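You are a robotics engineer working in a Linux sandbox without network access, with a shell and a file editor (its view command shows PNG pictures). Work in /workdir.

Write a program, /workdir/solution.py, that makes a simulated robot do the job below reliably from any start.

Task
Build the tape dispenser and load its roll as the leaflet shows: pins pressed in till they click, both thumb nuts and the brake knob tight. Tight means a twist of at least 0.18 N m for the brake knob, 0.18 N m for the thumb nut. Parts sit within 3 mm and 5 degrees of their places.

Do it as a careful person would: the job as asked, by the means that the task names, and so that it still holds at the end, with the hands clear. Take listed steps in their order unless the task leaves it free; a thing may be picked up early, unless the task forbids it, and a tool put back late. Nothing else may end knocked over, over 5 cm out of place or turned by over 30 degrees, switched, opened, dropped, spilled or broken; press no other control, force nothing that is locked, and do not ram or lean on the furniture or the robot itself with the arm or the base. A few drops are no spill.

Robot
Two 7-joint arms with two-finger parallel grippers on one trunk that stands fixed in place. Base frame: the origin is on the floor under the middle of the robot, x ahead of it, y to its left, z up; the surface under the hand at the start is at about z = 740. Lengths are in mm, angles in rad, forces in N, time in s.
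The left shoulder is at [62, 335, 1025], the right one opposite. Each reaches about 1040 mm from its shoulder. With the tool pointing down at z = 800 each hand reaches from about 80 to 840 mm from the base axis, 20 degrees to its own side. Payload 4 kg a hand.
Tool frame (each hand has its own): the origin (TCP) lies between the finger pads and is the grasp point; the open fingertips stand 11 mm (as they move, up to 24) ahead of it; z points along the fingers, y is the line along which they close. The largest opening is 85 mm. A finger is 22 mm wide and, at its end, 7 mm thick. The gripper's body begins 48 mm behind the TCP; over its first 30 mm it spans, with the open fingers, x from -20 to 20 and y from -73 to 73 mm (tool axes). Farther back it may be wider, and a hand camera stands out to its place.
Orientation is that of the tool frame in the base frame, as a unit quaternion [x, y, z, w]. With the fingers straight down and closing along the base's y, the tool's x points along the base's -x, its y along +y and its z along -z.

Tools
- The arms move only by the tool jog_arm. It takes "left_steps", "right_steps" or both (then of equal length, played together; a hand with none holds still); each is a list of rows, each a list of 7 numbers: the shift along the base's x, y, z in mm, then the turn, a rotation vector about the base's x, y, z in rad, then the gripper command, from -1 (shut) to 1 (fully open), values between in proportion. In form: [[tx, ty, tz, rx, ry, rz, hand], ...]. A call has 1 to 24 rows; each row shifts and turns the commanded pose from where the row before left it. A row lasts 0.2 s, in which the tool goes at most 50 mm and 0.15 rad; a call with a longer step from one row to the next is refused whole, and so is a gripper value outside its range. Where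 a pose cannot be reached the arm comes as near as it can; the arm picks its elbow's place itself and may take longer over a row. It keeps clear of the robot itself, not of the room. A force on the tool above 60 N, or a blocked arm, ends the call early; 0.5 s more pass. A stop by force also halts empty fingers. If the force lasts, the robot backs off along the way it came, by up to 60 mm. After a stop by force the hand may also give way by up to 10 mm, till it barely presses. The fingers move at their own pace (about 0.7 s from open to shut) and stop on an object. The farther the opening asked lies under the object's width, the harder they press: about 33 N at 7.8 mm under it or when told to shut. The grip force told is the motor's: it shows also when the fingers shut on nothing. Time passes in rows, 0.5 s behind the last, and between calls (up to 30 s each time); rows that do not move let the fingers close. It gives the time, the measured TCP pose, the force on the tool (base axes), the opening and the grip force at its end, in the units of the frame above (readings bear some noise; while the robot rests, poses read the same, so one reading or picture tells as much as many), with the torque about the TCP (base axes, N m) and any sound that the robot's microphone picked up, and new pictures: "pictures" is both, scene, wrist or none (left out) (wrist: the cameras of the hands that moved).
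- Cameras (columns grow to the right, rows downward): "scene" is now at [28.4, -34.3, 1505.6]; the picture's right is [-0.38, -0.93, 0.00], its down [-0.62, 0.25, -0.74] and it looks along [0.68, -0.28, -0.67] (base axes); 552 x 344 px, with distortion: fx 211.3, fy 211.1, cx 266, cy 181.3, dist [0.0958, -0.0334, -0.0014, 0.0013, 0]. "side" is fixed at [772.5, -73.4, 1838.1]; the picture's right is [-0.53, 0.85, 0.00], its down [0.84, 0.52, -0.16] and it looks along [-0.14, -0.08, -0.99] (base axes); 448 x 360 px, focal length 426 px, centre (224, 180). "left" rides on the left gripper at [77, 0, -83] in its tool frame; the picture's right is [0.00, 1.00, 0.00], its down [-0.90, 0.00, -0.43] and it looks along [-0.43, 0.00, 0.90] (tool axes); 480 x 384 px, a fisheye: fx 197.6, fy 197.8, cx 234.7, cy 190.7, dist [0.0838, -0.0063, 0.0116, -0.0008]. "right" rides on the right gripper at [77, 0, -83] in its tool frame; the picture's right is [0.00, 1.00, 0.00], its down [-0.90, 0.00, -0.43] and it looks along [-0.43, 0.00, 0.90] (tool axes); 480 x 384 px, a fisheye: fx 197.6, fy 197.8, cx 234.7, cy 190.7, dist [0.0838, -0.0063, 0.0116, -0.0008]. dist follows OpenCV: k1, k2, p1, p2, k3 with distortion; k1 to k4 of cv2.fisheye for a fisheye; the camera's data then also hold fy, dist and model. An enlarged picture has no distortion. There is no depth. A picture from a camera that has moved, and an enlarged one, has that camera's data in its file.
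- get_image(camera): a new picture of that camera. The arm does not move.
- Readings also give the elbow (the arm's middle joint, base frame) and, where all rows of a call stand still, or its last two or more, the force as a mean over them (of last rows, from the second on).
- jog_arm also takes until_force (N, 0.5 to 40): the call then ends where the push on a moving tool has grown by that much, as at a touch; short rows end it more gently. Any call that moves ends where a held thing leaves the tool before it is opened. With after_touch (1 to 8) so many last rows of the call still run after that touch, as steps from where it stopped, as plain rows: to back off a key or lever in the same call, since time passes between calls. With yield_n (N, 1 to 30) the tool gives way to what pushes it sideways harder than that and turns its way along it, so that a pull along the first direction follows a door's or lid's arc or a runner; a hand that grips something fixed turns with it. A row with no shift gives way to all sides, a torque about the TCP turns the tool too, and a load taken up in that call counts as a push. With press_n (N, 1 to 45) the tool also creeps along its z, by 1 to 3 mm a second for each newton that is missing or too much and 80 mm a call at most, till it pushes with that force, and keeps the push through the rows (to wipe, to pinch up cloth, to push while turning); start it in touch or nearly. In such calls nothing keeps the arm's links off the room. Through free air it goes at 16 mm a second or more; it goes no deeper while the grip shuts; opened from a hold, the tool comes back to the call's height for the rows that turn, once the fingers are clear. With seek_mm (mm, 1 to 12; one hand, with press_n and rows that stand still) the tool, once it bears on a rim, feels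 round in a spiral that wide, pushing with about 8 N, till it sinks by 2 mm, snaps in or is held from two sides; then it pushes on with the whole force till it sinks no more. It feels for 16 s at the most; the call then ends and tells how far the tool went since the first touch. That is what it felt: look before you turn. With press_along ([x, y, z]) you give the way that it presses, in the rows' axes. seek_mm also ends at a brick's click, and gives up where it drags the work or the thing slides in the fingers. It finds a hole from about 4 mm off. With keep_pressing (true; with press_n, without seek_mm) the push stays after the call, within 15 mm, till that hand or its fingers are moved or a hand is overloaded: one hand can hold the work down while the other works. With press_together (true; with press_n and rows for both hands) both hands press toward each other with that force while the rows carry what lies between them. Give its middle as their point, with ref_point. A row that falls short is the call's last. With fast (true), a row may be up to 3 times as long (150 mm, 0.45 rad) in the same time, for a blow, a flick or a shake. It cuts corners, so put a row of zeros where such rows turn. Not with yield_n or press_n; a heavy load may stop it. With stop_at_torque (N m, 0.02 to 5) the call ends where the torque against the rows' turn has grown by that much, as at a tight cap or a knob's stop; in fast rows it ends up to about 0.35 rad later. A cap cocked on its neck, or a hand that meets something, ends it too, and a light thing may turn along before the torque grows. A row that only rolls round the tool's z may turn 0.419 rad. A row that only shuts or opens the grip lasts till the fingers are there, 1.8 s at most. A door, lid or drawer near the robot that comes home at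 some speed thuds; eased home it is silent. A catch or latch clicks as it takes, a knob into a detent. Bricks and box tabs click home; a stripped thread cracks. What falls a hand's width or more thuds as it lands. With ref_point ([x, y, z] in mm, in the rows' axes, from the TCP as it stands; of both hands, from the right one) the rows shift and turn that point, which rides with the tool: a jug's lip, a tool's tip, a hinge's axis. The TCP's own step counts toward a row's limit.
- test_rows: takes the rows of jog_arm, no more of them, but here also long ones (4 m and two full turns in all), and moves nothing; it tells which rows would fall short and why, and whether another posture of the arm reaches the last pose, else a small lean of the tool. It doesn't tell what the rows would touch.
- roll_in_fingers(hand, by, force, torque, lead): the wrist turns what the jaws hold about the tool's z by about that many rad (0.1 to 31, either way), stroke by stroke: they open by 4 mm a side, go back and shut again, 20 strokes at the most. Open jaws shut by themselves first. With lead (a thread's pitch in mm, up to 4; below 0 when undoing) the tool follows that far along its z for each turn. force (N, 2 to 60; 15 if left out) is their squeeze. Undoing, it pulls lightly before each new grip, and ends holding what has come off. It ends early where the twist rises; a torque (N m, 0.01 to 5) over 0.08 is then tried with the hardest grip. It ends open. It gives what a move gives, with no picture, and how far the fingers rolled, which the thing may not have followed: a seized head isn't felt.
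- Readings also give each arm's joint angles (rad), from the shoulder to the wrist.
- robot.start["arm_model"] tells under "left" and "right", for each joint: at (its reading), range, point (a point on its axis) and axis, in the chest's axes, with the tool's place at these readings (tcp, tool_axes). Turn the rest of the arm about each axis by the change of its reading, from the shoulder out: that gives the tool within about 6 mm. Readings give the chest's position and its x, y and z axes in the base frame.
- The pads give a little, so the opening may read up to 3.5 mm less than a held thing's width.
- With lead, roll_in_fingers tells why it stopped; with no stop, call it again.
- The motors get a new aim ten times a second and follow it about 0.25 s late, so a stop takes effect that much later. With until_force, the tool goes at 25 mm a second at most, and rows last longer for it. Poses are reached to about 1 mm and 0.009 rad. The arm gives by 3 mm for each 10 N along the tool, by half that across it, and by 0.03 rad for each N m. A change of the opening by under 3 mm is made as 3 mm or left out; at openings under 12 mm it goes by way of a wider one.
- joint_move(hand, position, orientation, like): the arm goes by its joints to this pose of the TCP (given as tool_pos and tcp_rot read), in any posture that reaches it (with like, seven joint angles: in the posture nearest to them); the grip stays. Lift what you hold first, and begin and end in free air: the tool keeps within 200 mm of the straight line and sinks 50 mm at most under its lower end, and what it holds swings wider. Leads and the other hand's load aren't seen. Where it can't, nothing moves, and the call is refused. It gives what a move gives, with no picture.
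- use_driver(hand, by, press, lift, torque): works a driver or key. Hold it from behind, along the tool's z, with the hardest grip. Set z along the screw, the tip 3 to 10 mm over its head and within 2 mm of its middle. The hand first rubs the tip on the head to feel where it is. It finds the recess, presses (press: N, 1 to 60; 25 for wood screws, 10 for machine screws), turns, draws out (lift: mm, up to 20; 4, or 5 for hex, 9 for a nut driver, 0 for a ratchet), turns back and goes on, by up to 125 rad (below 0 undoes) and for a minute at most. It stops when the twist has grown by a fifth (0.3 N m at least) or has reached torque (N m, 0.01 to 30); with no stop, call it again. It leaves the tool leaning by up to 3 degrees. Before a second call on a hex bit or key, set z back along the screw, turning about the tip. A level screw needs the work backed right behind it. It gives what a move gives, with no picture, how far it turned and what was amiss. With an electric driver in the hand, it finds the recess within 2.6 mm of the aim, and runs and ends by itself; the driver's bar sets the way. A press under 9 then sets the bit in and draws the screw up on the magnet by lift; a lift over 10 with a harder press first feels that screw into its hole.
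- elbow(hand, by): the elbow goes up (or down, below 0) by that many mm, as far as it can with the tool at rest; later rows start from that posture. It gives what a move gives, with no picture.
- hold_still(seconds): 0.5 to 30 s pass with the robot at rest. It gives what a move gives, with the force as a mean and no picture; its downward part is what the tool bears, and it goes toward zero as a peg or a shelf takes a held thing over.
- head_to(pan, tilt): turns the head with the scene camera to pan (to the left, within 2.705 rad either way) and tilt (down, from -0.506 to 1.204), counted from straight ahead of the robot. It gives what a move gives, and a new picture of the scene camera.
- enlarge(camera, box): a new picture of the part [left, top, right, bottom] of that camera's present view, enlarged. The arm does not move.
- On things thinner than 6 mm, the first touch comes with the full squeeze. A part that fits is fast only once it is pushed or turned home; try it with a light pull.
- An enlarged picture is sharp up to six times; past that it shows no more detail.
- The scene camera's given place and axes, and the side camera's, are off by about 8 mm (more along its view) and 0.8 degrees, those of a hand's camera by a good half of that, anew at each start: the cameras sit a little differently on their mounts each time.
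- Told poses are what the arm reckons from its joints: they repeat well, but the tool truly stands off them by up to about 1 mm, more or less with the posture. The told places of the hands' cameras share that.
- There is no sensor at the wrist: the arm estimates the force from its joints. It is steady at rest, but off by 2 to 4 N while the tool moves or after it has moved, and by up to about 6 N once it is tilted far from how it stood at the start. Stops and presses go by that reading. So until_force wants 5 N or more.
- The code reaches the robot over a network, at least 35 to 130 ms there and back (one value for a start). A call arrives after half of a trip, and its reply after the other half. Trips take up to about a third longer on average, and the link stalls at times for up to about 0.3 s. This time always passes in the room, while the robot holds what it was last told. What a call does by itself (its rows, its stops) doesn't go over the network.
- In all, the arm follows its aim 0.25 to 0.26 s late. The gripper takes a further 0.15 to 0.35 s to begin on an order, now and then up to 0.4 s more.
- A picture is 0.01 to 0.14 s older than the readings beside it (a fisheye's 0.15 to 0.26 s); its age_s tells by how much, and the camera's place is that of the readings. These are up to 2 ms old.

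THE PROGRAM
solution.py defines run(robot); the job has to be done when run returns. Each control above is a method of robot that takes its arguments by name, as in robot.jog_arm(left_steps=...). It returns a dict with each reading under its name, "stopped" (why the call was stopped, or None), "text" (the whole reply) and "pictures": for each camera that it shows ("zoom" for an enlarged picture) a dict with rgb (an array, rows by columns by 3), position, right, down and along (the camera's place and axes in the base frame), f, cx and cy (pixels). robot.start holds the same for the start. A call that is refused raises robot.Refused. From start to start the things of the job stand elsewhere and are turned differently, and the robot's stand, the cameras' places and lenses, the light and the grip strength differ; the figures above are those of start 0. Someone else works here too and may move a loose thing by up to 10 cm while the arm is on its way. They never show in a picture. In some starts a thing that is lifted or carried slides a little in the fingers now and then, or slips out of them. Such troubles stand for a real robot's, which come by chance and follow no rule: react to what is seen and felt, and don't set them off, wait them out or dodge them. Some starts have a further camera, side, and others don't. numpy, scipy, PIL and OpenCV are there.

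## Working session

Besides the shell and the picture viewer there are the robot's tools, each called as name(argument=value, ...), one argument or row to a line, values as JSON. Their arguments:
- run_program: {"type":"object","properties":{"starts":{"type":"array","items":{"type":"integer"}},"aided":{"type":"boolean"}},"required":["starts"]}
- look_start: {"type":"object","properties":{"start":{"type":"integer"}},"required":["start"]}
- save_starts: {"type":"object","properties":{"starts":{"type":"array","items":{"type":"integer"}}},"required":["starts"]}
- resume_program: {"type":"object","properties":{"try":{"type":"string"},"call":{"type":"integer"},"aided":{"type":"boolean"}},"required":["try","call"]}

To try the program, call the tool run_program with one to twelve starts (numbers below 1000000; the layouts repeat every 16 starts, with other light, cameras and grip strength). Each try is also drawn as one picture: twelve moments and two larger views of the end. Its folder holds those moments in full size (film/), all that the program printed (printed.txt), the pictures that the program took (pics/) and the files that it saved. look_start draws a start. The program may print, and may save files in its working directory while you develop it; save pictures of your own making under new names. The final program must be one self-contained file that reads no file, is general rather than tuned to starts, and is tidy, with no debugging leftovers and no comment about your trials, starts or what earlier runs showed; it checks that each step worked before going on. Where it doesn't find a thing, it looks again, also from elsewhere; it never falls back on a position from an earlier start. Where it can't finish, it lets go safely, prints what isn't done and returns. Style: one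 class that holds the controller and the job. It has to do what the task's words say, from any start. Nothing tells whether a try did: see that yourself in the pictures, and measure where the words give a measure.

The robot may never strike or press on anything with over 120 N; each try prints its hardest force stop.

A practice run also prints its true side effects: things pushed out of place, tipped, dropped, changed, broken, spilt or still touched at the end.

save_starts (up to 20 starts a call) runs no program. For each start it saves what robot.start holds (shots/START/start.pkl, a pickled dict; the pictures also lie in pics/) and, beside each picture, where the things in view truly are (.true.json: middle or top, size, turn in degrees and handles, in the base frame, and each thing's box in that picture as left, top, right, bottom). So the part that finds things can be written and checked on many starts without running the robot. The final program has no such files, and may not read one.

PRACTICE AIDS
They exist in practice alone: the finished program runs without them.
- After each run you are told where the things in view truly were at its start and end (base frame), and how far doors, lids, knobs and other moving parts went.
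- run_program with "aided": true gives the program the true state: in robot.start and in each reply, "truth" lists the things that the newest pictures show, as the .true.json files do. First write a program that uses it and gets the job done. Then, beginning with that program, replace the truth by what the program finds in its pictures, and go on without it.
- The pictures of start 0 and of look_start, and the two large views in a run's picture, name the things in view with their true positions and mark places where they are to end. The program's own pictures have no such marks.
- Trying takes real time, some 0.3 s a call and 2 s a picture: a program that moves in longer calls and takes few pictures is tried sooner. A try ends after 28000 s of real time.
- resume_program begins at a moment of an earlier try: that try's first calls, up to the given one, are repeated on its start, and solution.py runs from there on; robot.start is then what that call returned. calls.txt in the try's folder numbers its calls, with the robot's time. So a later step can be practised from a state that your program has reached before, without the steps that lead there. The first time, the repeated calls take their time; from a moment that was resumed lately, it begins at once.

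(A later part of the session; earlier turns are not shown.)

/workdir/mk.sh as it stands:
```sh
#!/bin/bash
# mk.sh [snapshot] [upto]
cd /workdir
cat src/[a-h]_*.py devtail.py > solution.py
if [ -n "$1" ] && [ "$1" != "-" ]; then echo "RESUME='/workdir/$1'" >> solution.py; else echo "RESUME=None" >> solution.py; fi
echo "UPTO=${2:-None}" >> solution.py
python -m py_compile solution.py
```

View /workdir/pics/a.png

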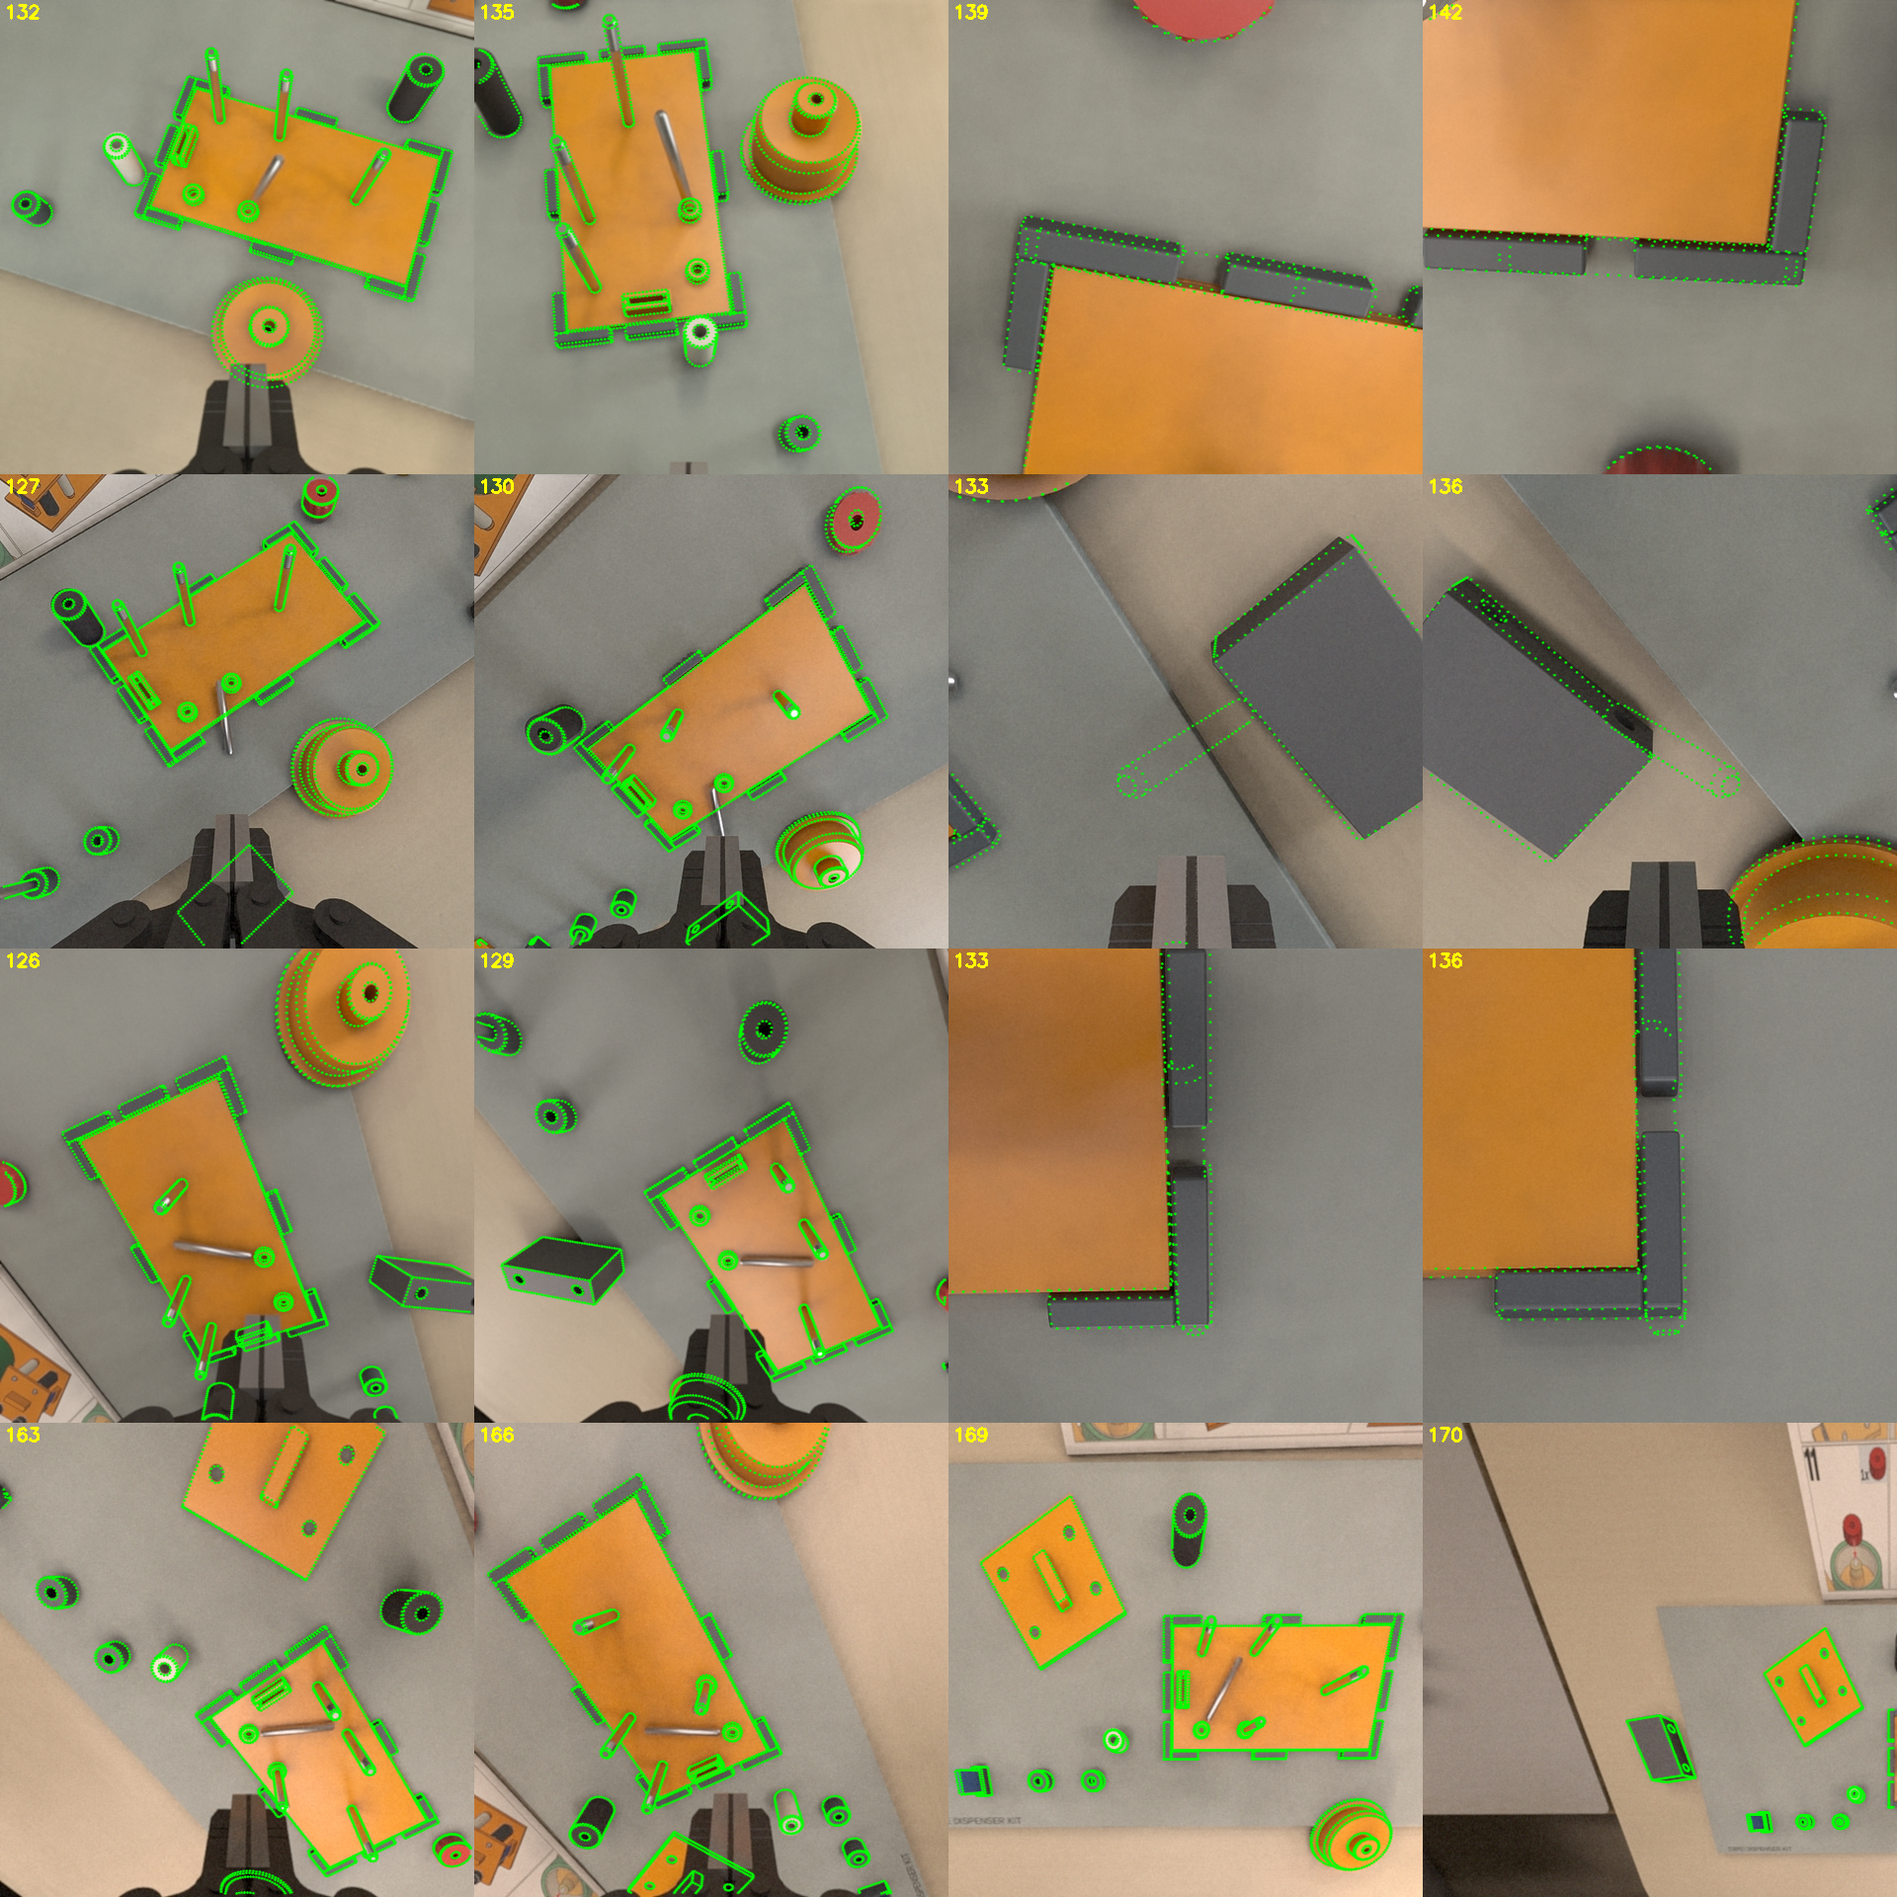

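```bash
cd /workdir && wc -l src/*.py devtail.py mk.sh && cat src/a_geom.py src/b_vis.py
```

```text
  228 src/a_geom.py
  129 src/b_vis.py
  111 src/c_kit.py
  114 src/d_arm.py
  266 src/e_find.py
  107 src/e_plan.py
  229 src/f_ctl.py
  155 src/g_job.py
  375 src/h_act.py
   51 devtail.py
    7 mk.sh
 1772 total
import itertools
import re
from types import SimpleNamespace as Bag

import cv2
import numpy as np
from scipy import ndimage
from scipy.spatial.transform import Rotation

# ----------------------------------------------------------------------------
# Poses: 4 x 4 matrices, mm and rad
# ----------------------------------------------------------------------------

UP = np.array([0.0, 0.0, 1.0])
deg = np.radians


def pose(at=(0, 0, 0), turn=(0, 0, 0)):
    T = np.eye(4)
    T[:3, :3] = Rotation.from_rotvec(turn).as_matrix()
    T[:3, 3] = at
    return T


def inv(T):
    return np.linalg.inv(T)


def apply(T, points):
    return np.asarray(points, float) @ T[:3, :3].T + T[:3, 3]


def spread(poses, points):
    """The points at each of many poses."""
    return points @ np.swapaxes(poses[..., :3, :3], -1, -2) + poses[..., None, :3, 3]


def shifted(T, by):
    return pose(by) @ T


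def nudged(T, step):
    """T shifted by step[:3] and turned by step[3:] about its own origin."""
    N = pose(T[:3, 3] + step[:3], step[3:])
    N[:3, :3] = N[:3, :3] @ T[:3, :3]
    return N


def offset(A, B):
    """The step for which nudged(A, step) is B."""
    turn = Rotation.from_matrix(B[:3, :3] @ A[:3, :3].T).as_rotvec()
    return np.concatenate([B[:3, 3] - A[:3, 3], turn])


def norm(v):
    return np.linalg.norm(v, axis=-1)


def unit(v):
    return v / np.maximum(norm(v), 1e-9)[..., None]


def shortened(v, by):
    return unit(v) * max(norm(v) - by, 0)


def angle(a, b):
    return np.arccos(np.clip(np.sum(unit(a) * unit(b), axis=-1), -1, 1))


def wrap(a):
    return (a + np.pi) % (2 * np.pi) - np.pi


def pointing_down(heading=0.0, lean=0.0):
    """Tool pose with the camera toward `heading`; lean > 0 lifts the camera."""
    return pose(turn=UP * heading) @ pose(turn=(np.pi, 0, 0)) @ pose(turn=(0, lean, 0))


# ----------------------------------------------------------------------------
# Solids: blocks, turned shapes and the rims of drilled holes
# ----------------------------------------------------------------------------

GRID = 0.125


def block(x, y, z):
    lo, hi = np.sort(np.array([x, y, z], float), axis=1).T
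    return Bag(kind="block", mid=(lo + hi) / 2, half=(hi - lo) / 2)


def turned(profile, at=(0, 0)):
    """A solid of revolution; the (radius, z) profile runs counter-clockwise."""
    profile = np.array(profile, float)
    radius, low, high = profile[:, 0].max(), profile[:, 1].min(), profile[:, 1].max()
    origin = np.array([0.0, low - 2])
    inside = np.zeros((int((high - low + 4) / GRID) + 1, int((radius + 2) / GRID) + 1), np.uint8)
    cv2.fillPoly(inside, [np.round((profile - origin) / GRID).astype(np.int32)], 1)
    table = ndimage.distance_transform_edt(1 - inside) - ndimage.distance_transform_edt(inside)
    return Bag(kind="turned", profile=profile, at=np.array(at, float), origin=origin,
               table=table * GRID, mid=np.array([*at, (low + high) / 2]),
               half=np.array([radius, radius, (high - low) / 2]))


def tube(bore, radius, low, high, bevel=0.8, at=(0, 0)):
    return turned([(bore, low), (radius - bevel, low), (radius, low + bevel),
                   (radius, high - bevel), (radius - bevel, high), (bore, high)], at)


def hole(radius, low, high, at):
    return Bag(kind="hole", radius=radius, ends=(low, high), at=np.array(at, float))


def distance(solids, points):
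    """Signed distance of points from a union of solids."""
    best = np.full(points.shape[:-1], np.inf)
    for s in solids:
        if s.kind == "block":
            q = np.abs(points - s.mid) - s.half
            d = norm(np.maximum(q, 0)) + np.minimum(q.max(axis=-1), 0)
        elif s.kind == "turned":
            r = np.hypot(points[..., 0] - s.at[0], points[..., 1] - s.at[1]) / GRID
            z = (points[..., 2] - s.origin[1]) / GRID
            col = np.minimum(r + 0.5, s.table.shape[1] - 1).astype(int)
            row = np.clip(z + 0.5, 0, s.table.shape[0] - 1).astype(int)
            d = s.table[row, col] + GRID * np.maximum(np.hypot(r - col, z - row) - 0.75, 0)
        else:
            continue
        best = np.minimum(best, d)
    return best


def circle(radius, z, at, step):
    count = int(np.clip(2 * np.pi * radius / step, 12, 72))
    a = (np.arange(count) + 0.5) * 2 * np.pi / count
    out = np.stack([np.cos(a), np.sin(a), 0 * a], axis=1)
    return np.array([*at, z]) + radius * out, out


def line(a, b, step):
    count = int(np.clip(norm(b - a) / step, 1, 120))
    return a + (b - a) * ((np.arange(count) + 0.5) / count)[:, None]


def creases(s, step):
    """Points on the sharp edges of a solid, with the normals of the two faces."""
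    if s.kind == "block":
        axes = np.eye(3)
        for k, a, b in itertools.product(range(3), (-1, 1), (-1, 1)):
            n1, n2 = a * axes[k - 1], b * axes[k - 2]
            mid = s.mid + (n1 + n2) * s.half
            yield line(mid - axes[k] * s.half, mid + axes[k] * s.half, step), n1, n2
    elif s.kind == "hole":
        for z, face in zip(s.ends, (-UP, UP)):
            points, out = circle(s.radius, z, s.at, step)
            yield points, face, -out
    else:
        run = np.roll(s.profile, -1, axis=0) - s.profile
        normals = unit(run[:, ::-1] * (1, -1))
        for i, (r, z) in enumerate(s.profile):
            if r > 0:
                points, out = circle(r, z, s.at, step)
                n1, n2 = (n[0] * out + n[1] * UP for n in (normals[i - 1], normals[i]))
                yield points, n1, n2


def flanks(s, eye, step):
    """The straight outlines of a turned solid, as seen from `eye`."""
    toward = eye[:2] - s.at
    for a, b in zip(s.profile, np.roll(s.profile, -1, axis=0)):
        if b[1] - a[1] < 2 or a[0] == 0:
            continue
        nr, nz = unit(np.array([b[1] - a[1], a[0] - b[0]]))
        cos = (nr * a[0] - nz * (eye[2] - a[1])) / (nr * max(norm(toward), 1e-6))
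        if abs(cos) < 1:
            for side in (-1, 1):
                t = np.arctan2(toward[1], toward[0]) + side * np.arccos(cos)
                out = np.array([np.cos(t), np.sin(t), 0])
                p, q = (np.array([*s.at, z]) + r * out for r, z in (a, b))
                yield line(p, q, step), unit(q - p), nr * out + nz * UP


def outline(solids, eye, step):
    """Edge points that face `eye`: places, directions, outward normals, and
    whether each is a silhouette (rather than a fold between two seen faces)."""
    pieces = []
    for s in solids:
        cache = vars(s).setdefault("edges", {})
        if step not in cache:
            rows = [np.hstack(np.broadcast_arrays(*c)) for c in creases(s, step)]
            cache[step] = np.vstack(rows)
        p, n1, n2 = np.split(cache[step], 3, axis=1)
        ray = unit(eye - p)
        a, b = np.sum(n1 * ray, axis=1), np.sum(n2 * ray, axis=1)
        rim = (np.minimum(a, b) <= 0) | (s.kind == "hole")
        seen = (a if s.kind == "hole" else np.maximum(a, b)) > 0.02
        pieces.append(np.column_stack([p, np.cross(n1, n2), n1 + n2, rim])[seen])
        if s.kind == "turned":
            for points, along, out in flanks(s, eye, step):
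                pieces.append(np.hstack([points, np.tile([*along, *out, 1], (len(points), 1))]))
    table = np.vstack(pieces)
    return table[:, :3], unit(table[:, 3:6]), unit(table[:, 6:9]), table[:, 9] > 0


def body(solids, T):
    """Solids at a pose, with a bounding sphere."""
    filled = [s for s in solids if s.kind != "hole"]
    lo = np.min([s.mid - s.half for s in filled], axis=0)
    hi = np.max([s.mid + s.half for s in filled], axis=0)
    return Bag(solids=solids, T=T, back=inv(T), mid=apply(T, (lo + hi) / 2), reach=norm(hi - lo) / 2)


def clearance(bodies, points, enough=30.0):
    """Distance of each point from the nearest body, up to `enough`."""
    best = np.full(points.shape[:-1], enough)
    for b in bodies:
        near = norm(points - b.mid) < b.reach + enough
        if near.any():
            best[near] = np.minimum(best[near], distance(b.solids, apply(b.back, points[near])))
    return best


def hidden(bodies, points, eye):
    depths = np.cumsum(np.linspace(0.6, 5.0, 42))
    along = points[:, None] + unit(eye - points)[:, None] * depths[:, None]
    return clearance(bodies, along, 1.0).min(axis=1) < -0.25


# ----------------------------------------------------------------------------
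# Pictures: projecting, finding edges, fitting solids to them
# ----------------------------------------------------------------------------


def make_view(picture, tool, mount):
    """An enlarged (so undistorted) picture, taken at a tool pose."""
    rgb = np.asarray(picture["rgb"], np.float32)
    soft = cv2.GaussianBlur(np.log(rgb + 20), (0, 0), 0.9)
    return Bag(rgb=rgb, soft=soft, f=picture["f"], centre=np.array([picture["cx"], picture["cy"]]) - 0.5,
               size=np.array(rgb.shape[1::-1]), tool=tool, T=tool @ mount, maps={})


def project(view, points):
    p = apply(inv(view.T), points)
    return view.centre + view.f * p[..., :2] / np.maximum(p[..., 2:], 1.0)


def sight_lines(view, pixels):
    flat = (np.asarray(pixels, float) - view.centre) / view.f
    return unit(np.concatenate([flat, np.ones_like(flat[..., :1])], axis=-1) @ view.T[:3, :3].T)


def on_level(view, pixels, z):
    ray, eye = sight_lines(view, pixels), view.T[:3, 3]
    return eye + ray * ((z - eye[2]) / np.minimum(ray[..., 2], -1e-3))[..., None]


def within(view, pixels, margin=3):
    return np.all((pixels >= margin) & (pixels <= view.size - 1 - margin), axis=-1)


def sample(image, pixels):
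    grid = np.asarray(pixels, np.float32)
    return cv2.remap(image, grid[..., 0], grid[..., 1], cv2.INTER_LINEAR, borderMode=cv2.BORDER_REPLICATE)


def ramp(x, low, high):
    return np.clip((x - low) / (high - low), 0, 1)


def likeness(view, colour):
    """How well each pixel has a colour, judged against the kit board's grey."""
    if colour not in view.maps:
        level = np.log(cv2.GaussianBlur(view.rgb, (0, 0), 0.8) + 8) - np.log(view.board + 8)
        red, green, blue = np.moveaxis(level.astype(np.float32), -1, 0)
        warm, yellow = red - green, green - blue
        grey = 1 - ramp(np.maximum(np.abs(warm - 0.03), np.abs(yellow)), 0.13, 0.22)

        def lighter(size):
            """Than the surroundings, `size` mm across."""
            coarse = np.clip(128 + 64 * blue[::2, ::2], 0, 255).astype(np.uint8)
            around = cv2.medianBlur(coarse, int(np.clip(size * view.scale / 2, 3, 250)) | 1)
            return blue - (cv2.resize(around, blue.shape[::-1]) - 128.0) / 64

        view.maps[colour] = {
            "orange": lambda: ramp(warm, 0.13, 0.25) * ramp(yellow, 0.12, 0.25),
            "brass": lambda: np.maximum(ramp(yellow, 0.16, 0.36) * ramp(0.4 - np.abs(warm - 0.18), 0, 0.1),
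                                        0.7 * ramp(lighter(50), 0.2, 0.4) * ramp(green, 0.25, 0.45)),
            "red": lambda: ramp(warm - np.abs(yellow), 0.2, 0.45),
            "green": lambda: ramp(-warm, 0.08, 0.18) * ramp(yellow, -0.03, 0.08),
            "blue": lambda: ramp(-yellow, 0.13, 0.28) * ramp(-warm, 0.04, 0.13),
            "black": lambda: ramp(-red, 0.2, 0.42) * grey,
            "white": lambda: ramp(np.minimum(lighter(70), blue), 0.1, 0.3) * grey * ramp(blue - red, -0.24, -0.1),
            "steel": lambda: ramp(np.abs(lighter(40)), 0.12, 0.35),
        }[colour]().astype(np.float32)
    return view.maps[colour]


def seen_edges(view, solids, T, others, step):
    """The edges of a thing that should show in a view; `outer` marks its outline."""
    eye = view.T[:3, 3]
    own, along, out, rim = outline(solids, apply(inv(T), eye), step)
    points = apply(T, own)
    pixels = project(view, points)
    keep = within(view, pixels)
    keep[keep] = ~hidden([body(solids, T), *others], points[keep], eye)
    own, along, out, rim, pixels = (a[keep] for a in (own, along, out, rim, pixels))
    normal = unit((project(view, apply(T, own + 0.1 * along)) - pixels)[:, ::-1] * (1, -1))
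    outward = project(view, apply(T, own + 0.1 * out)) - pixels
    normal *= np.where(np.sum(normal * outward, axis=1) < 0, -1, 1)[:, None]
    scale = view.f / norm(body(solids, T).mid - eye)
    farthest = (project(view, points) @ normal.T).max(axis=0, initial=-np.inf)
    outer = rim & (np.sum(pixels * normal, axis=1) > farthest - 0.7 * scale)
    return Bag(view=view, own=own, pixels=pixels, normal=normal, rim=rim, outer=outer, scale=scale)


def match_edges(e, span, image=None):
    """Looks up to `span` pixels across each edge for the step in the picture."""
    image = e.view.soft if image is None else image
    across = np.arange(-np.ceil(span) - 2, np.ceil(span) + 3)
    sideways = np.array([-1.5, 0, 1.5])[:, None, None, None] * (e.normal[:, ::-1] * (1, -1))[:, None]
    grid = e.pixels[:, None] + across[:, None] * e.normal[:, None]
    colours = np.mean([sample(image, grid + s) for s in sideways], axis=0)
    slope = norm(colours[:, 2:] - colours[:, :-2]) / 2
    left, mid, right = slope[:, :-2], slope[:, 1:-1], slope[:, 2:]
    strength = mid / (mid + 0.05)
    rating = np.where((mid >= left) & (mid > right), strength, 0) * np.exp(-0.7 * (across[2:-2] / span) ** 2)
    rows, best = np.arange(len(rating)), rating.argmax(axis=1)
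    l, m, r = left[rows, best], mid[rows, best], right[rows, best]
    shift = across[2:-2][best] + np.clip((l - r) / np.minimum(2 * (l + r - 2 * m), -1e-6), -0.5, 0.5)
    e.found = e.pixels + shift[:, None] * e.normal
    e.shift = shift
    e.strength = np.where(rating[rows, best] > 0, np.clip((m - 0.012) / 0.04, 0, 1), 0)
    return e


def misses(e, T):
    return np.sum((project(e.view, apply(T, e.own)) - e.found) * e.normal, axis=1)


def robust_solve(residuals, weights, prior, start, width):
    """Gauss-Newton with Cauchy weights; `prior` gives further, plain residuals."""
    x = np.array(start, float)
    probes = 1e-4 * np.eye(len(x))
    for _ in range(3):
        r, p = residuals(x), prior(x)
        J = np.stack([residuals(x + d) - r for d in probes], axis=1) / 1e-4
        P = np.stack([prior(x + d) - p for d in probes], axis=1) / 1e-4
        step = np.zeros(len(x))
        for _ in range(3):
            w = weights / (1 + ((r + J @ step) / width) ** 2) / width ** 2
            step = -np.linalg.solve(J.T @ (J * w[:, None]) + P.T @ P, J.T @ (w * r) + P.T @ p)
        x += step
        if np.abs(J @ step).max() < 0.3:
            break
    return x
```

```bash
cd /workdir && cat src/c_kit.py src/d_arm.py
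```

```text
# ----------------------------------------------------------------------------
# The kit. Its frame lies under the middle of the side plate, on the board:
# x toward the leaflet, y toward the wiper's slot. A part's frame is at its foot.
# ----------------------------------------------------------------------------

TABLE_Z = 740.0
BOARD_THICKNESS = 12.0
BOARD_X, BOARD_Y = (-145, 185), (-430, 430)
STUDS = ((36, 80), (36, 26))
BOSSES = ((-38, 78), (-38, 30))
SPINDLE = (0, -52)
SLOT = (0, 99)
PIN_HOLDERS = ((-90, 200), (-90, 260))
WIPER_HOLDER = (-90, 330)
WASHER_STAND = (130, -200)
POST_HEIGHT = 76.0
PITCH = 1.25
THREAD = 6 * PITCH


def slot_walls(at, low, high):
    x, y = at
    return [wall for s in (-1, 1) for wall in (
        block((x - 15.6, x + 15.6), (y + 2.6 * s, y + 5.6 * s), (low, high)),
        block((x + 12.6 * s, x + 15.6 * s), (y - 2.6, y + 2.6), (low, high)))]


def knurled(radius, neck, height):
    rib = radius + 0.4
    return turned([(4.3, 0), (neck - 0.6, 0), (neck, 0.6), (neck, 3.4), (radius, 3.4), (rib, 4.4),
                   (rib, height - 1), (radius, height), (4.3, height)])


SIDE_PLATE = [
    block((-58, 58), (-110, 110), (0, 6)),
    *(turned([(0, 6), (4, 6), (4, 74), (3, 76), (0, 76)], at) for at in (*STUDS, SPINDLE)),
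    *(turned([(4.2, 6), (8, 6), (8, 11.2), (7.2, 12), (4.2, 12)], at) for at in BOSSES),
    *slot_walls(SLOT, 6, 18)]
NEST = [
    *(block((59 * s, 67 * s), y, (0, 8)) for s in (-1, 1) for y in ((-111, -81), (-18, 18), (81, 111))),
    *(block(x, (111 * s, 119 * s), (0, 8)) for s in (-1, 1) for x in ((-67, -29), (-18, 18), (29, 67)))]
HOLDERS = [
    *([tube(4.4, 11, 0, 20, at=at)] for at in PIN_HOLDERS),
    slot_walls(WIPER_HOLDER, 0, 14),
    [block((WASHER_STAND[0] - 30, WASHER_STAND[0] + 30), (WASHER_STAND[1] - 6, WASHER_STAND[1] + 6), (0, 8))]]
BOARD = [block(BOARD_X, BOARD_Y, (-BOARD_THICKNESS, 0))]
TABLE = [block((-450, 450), (-800, 800), (-80, -BOARD_THICKNESS))]
LEAFLET = [block((0, 30), (-230, 230), (0, 330))]
LEAFLET_POSE = pose((194, 0, -BOARD_THICKNESS), (0, 0.56, 0))


def kind(name, colour, solids, holds, entry, spins=24, flips=False, stands=True, screws=False):
    """holds: (turn about z, offset along the closing line, width, lowest z, highest z,
    half length) of each place that the jaws can take; entry: the height over the board
    at which the part meets what it goes onto; spins, flips: its symmetry."""
    shape = body(solids, np.eye(4))
    height = 2 * shape.mid[2]
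    twins = [pose(turn=UP * 2 * np.pi * i / spins) for i in range(spins)]
    if flips:
        twins += [t @ pose(UP * height, (np.pi, 0, 0)) for t in twins]
    return Bag(name=name, colour=colour, solids=solids, holds=holds, entry=entry, height=height,
               mid=shape.mid, reach=shape.reach, round=spins > 2, flips=flips, stands=stands,
               screws=screws, twins=np.array(twins),
               skin=np.vstack([c[0] for s in solids if s.kind != "hole" for c in creases(s, 6)]))


PIN = kind("axle pin", "steel",
           [turned([(0, 0), (2.5, 0), (4, 2.5), (4, 63.5), (2.5, 66), (0, 66)])],
           [(0, 0, 8, 36, 63, 0)], 12, flips=True, stands=False)
PRESSURE_ROLLER = kind("pressure roller", "black", [tube(4.5, 14, 0, 44)],
                       [(0, 0, 28, 16, 43, 0)], 68, flips=True)
GUIDE_ROLLER = kind("guide roller", "white", [tube(4.5, 10, 0, 44)],
                    [(0, 0, 20, 16, 43, 0)], 68, flips=True)
HAND_GRIP = kind("hand grip", "black",
                 [block((-12, 12), (-40, 40), (0, 52)), hole(4.7, 0, 52, (0, 27)), hole(4.7, 0, 52, (0, -27))],
                 [(np.pi / 2, 0, 24, 22, 52, 8), (0, 0, 80, 16, 44, 8)], 76, spins=2, flips=True)
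WIPER = kind("tape wiper", "blue", [block((-12, 12), (-2, 2), (0, 50))],
             [(0, 0, 4, 26, 50, 4), (np.pi / 2, 0, 24, 26, 50, 2)], 18, spins=2, flips=True, stands=False)
CHEEK = kind("cheek plate", "orange",
             [block((-52, 52), (-50, 50), (0, 5)), block((-8, 4), (-20, 20), (5, 21)),
              *(hole(4.85, 0, 5, (x + 2, y - 58)) for x, y in (*STUDS, *BOSSES))],
             [(np.pi / 2, 2, 12, 7, 21, 6)], 76, spins=1)
NUT = kind("thumb nut", "black", [knurled(12, 8.6, 15)], [(0, 0, 24.5, 3.4, 15, 0)], 76, screws=True)
WASHER = kind("brake washer", "white", [tube(4.6, 17, 0, 4, 0.6)], [(0, 0, 34, 0, 4, 0)], 76, flips=True)
HUB = kind("roll hub", "orange",
           [turned([(4.5, 0), (44, 0), (44, 3), (37.6, 3), (37.6, 23.6), (34, 29), (13.5, 29),
                    (13.5, 43.2), (12.7, 44), (4.5, 44)])],
           [(0, 0, 27, 31, 44, 0)], 76)
ROLL = kind("tape roll", "green", [tube(38.1, 50, 0, 48), hole(41.1, 0, 48, (0, 0))],
            [(0, 43.4, 13, 29, 48, 0), (0, -43.4, 13, 29, 48, 0)], 39, flips=True)
COLLAR = kind("brake collar", "brass", [tube(4.6, 11, 0, 12)], [(0, 0, 22, 1, 11.5, 0)], 76, flips=True)
KNOB = kind("brake knob", "red", [knurled(16, 11, 18)], [(0, 0, 32.5, 3.4, 18, 0)], 76, screws=True)

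# The leaflet's steps in order: what goes where, and where the kit holds it, if anywhere.
STEPS = (
    (PIN, (*BOSSES[1], 2), (*PIN_HOLDERS[0], 0)),
    (PIN, (*BOSSES[0], 2), (*PIN_HOLDERS[1], 0)),
    (GUIDE_ROLLER, (*BOSSES[1], 12), None),
    (PRESSURE_ROLLER, (*BOSSES[0], 12), None),
    (HAND_GRIP, (36, 53, 6), None),
    (WIPER, (*SLOT, 6), (*WIPER_HOLDER, 0)),
    (CHEEK, (-2, 58, 58), None),
    (NUT, (*STUDS[0], 63), None),
    (NUT, (*STUDS[1], 63), None),
    (WASHER, (*SPINDLE, 6), (*WASHER_STAND, 8)),
    (HUB, (*SPINDLE, 10), None),
    (ROLL, (*SPINDLE, 13), None),
    (COLLAR, (*SPINDLE, 54), None),
    (KNOB, (*SPINDLE, 66), None))


# ----------------------------------------------------------------------------
# The arm and its hand
# ----------------------------------------------------------------------------

HANDS = ("right", "left")
OPEN = 85.0
CAMERA_MOUNT = pose((77, 0, -83), (0, deg(-25.5), 0)) @ pose(turn=UP * np.pi / 2)
PALM = [block((-19, 19), (-68, 68), (-100, -46))]


def fingertip(gap):
    """How far the fingertips stand ahead of the TCP at an opening."""
    return np.sqrt(57.5 ** 2 - (gap / 2 - 5.7) ** 2) - 33


def finger_solids(gap):
    tip, g = fingertip(gap), gap / 2
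    return [solid for s in (-1, 1) for solid in (
        block((-11, 11), (s * g, s * (g + 6.5)), (tip - 37.5, tip)),
        block((-9, 9), (s * (g + 6.5), s * (g + 13.5)), (tip - 37.5, tip - 6)),
        block((-19, 19), (s * (g + 1), s * (g + 15)), (tip - 52, tip - 37.5)),
        block((-14, 14), (s * (g + 15), s * (g + 32)), (tip - 58, tip - 39)))]


def lattice(x, y, z, step):
    axes = [np.linspace(a, b, int(np.ceil(abs(b - a) / step)) + 1) for a, b in (x, y, z)]
    return np.stack(np.meshgrid(*axes), axis=-1).reshape(-1, 3)


def pad_points(gap):
    """Points on the ends of the fingers, whose corners are rounded."""
    tip, g = fingertip(gap), gap / 2
    return np.vstack([points for s in (-1, 1) for points in (
        lattice((-8.5, 8.5), (s * g, s * (g + 6.5)), (tip, tip), 6.5),
        lattice((-11, 11), (s * g, s * (g + 6.5)), (tip - 2.5, tip - 2.5), 22),
        lattice((-11, 11), (s * g, s * (g + 6.5)), (tip - 10, tip - 18), 22),
        lattice((-9, 9), (s * (g + 13.5),) * 2, (tip - 6, tip - 16), 10))])


def hull_points(gap):
    """Points on the rest of the hand: linkage, palm, cameras and wrist."""
    tip, g = fingertip(gap), gap / 2
    wrist = [circle(r, z, (0, 0), 25)[0] for r, z in ((38, -102), (38, -135), (40, -170), (42, -215), (48, -270),
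                                                      (52, -310))]
    sides = [points for s in (-1, 1) for points in (
        lattice((-11, 11), (s * g, s * (g + 13.5)), (tip - 27, tip - 27), 11),
        lattice((-19, 19), (s * (g + 1), s * (g + 15)), (tip - 38, tip - 38), 14),
        lattice((-14, 14), (s * (g + 31),) * 2, (tip - 40, tip - 55), 15),
        lattice((-14, 14), (s * 68,) * 2, (-65, -90), 28))]
    return np.vstack([*wrist, *sides, lattice((-16, 16), (-30, 30), (-48, -48), 10),
                      lattice((-20, 20), (-42, 42), (-75, -75), 28),
                      lattice((58, 98), (-18, 18), (-80, -118), 20),
                      lattice((78, 78), (-46, 46), (-140, -170), 31)])


def arm_lengths(model, chest):
    points = np.array(model["point"], float)
    side = -np.sign(model["axis"][0][2])
    return Bag(shoulder=np.array([*points[0, :2], points[1, 2]]) + chest, side=side,
               upper=norm(points[3] - points[1]), fore=norm(points[5] - points[3]),
               tool=norm(np.array(model["tcp"]) - points[5]), limits=np.array(model["range"])[:, 1])


def posture(arm, T):
    """Joint angles, elbow up, for tool poses, and the room that is left to the
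    nearest limit (rad; below 0 where a pose is out of reach)."""
    wrist = T[..., :3, 3] - arm.tool * T[..., :3, 2] - arm.shoulder
    span, flat = norm(wrist), norm(wrist[..., :2])
    bearing = np.arctan2(wrist[..., 1], wrist[..., 0])
    bend = np.arccos(np.clip((span ** 2 - arm.upper ** 2 - arm.fore ** 2) / (2 * arm.upper * arm.fore), -1, 1))
    lift = np.arctan2(flat, wrist[..., 2]) - np.arctan2(arm.fore * np.sin(bend), arm.upper + arm.fore * np.cos(bend))
    cb, sb, cf, sf = np.cos(bearing), np.sin(bearing), np.cos(lift + bend), np.sin(lift + bend)
    forearm = np.stack([np.stack(row, axis=-1) for row in (
        (cb * cf, sb * cf, -sf), (-sb, cb, 0 * cb), (cb * sf, sb * sf, cf))], axis=-2)
    M = forearm @ T[..., :3, :3] * (-1, -1, 1)
    sign = np.where(M[..., 0, 2] >= 0, 1, -1)
    swing = np.arctan2(sign * M[..., 1, 2], sign * M[..., 0, 2])
    pitch = sign * np.arccos(np.clip(M[..., 2, 2], -1, 1))
    roll = np.arctan2(sign * M[..., 2, 1], -sign * M[..., 2, 0])
    joints = np.stack([-arm.side * bearing, lift, 0 * lift, bend,
                       arm.side * swing, pitch, arm.side * roll], axis=-1)
    room = (arm.limits - np.abs(joints) - (0.3, 0.1, 0, 0.08, 0, 0.08, 0.4)).min(axis=-1)
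    room = np.minimum(room, arm.limits[6] - 0.4 - np.abs(wrap(swing + roll)))
    return joints, np.minimum(room, (arm.upper + arm.fore - 9 - span) / 60)


def swing_and_heading(arm, T):
    """A tool's turn as a lean from straight down and a heading; the heading is
    unwrapped round the way that the arm points, as the wrist has to turn."""
    z = T[:3, 2]
    swing = unit(np.cross(-UP, z)) * angle(-UP, z)
    x = Rotation.from_rotvec(-swing).apply(T[:3, 0])
    wrist = T[:3, 3] - arm.tool * z - arm.shoulder
    bearing = np.arctan2(wrist[1], wrist[0])
    return np.array([*swing, bearing + wrap(np.arctan2(x[1], x[0]) - bearing)])


def between(arm, A, B, shift, turn):
    """Poses after A up to B, in steps no longer than `shift` and `turn`."""
    a, b = (np.concatenate([T[:3, 3], swing_and_heading(arm, T)]) for T in (A, B))
    if norm(offset(A, B)[3:]) < 0.2:
        b[6] = a[6] + wrap(b[6] - a[6])
    count = int(max(norm(b[:3] - a[:3]) / shift, (norm(b[3:6] - a[3:6]) + abs(b[6] - a[6])) / turn)) + 1
    return [pose(v[:3], v[3:6]) @ pointing_down(v[6]) for v in np.linspace(a, b, count + 1)[1:]]


def pulled_in(arm, T):
    """T, brought nearer to the shoulder if it lies beyond the arm's stretch."""
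    wrist = T[:3, 3] - arm.tool * T[:3, 2] - arm.shoulder
    most = np.sqrt(max((arm.upper + arm.fore - 14) ** 2 - wrist[2] ** 2, 0))
    excess = max(norm(wrist[:2]) - most, 0)
    return shifted(T, np.append(-excess * unit(wrist[:2]), 0))
```

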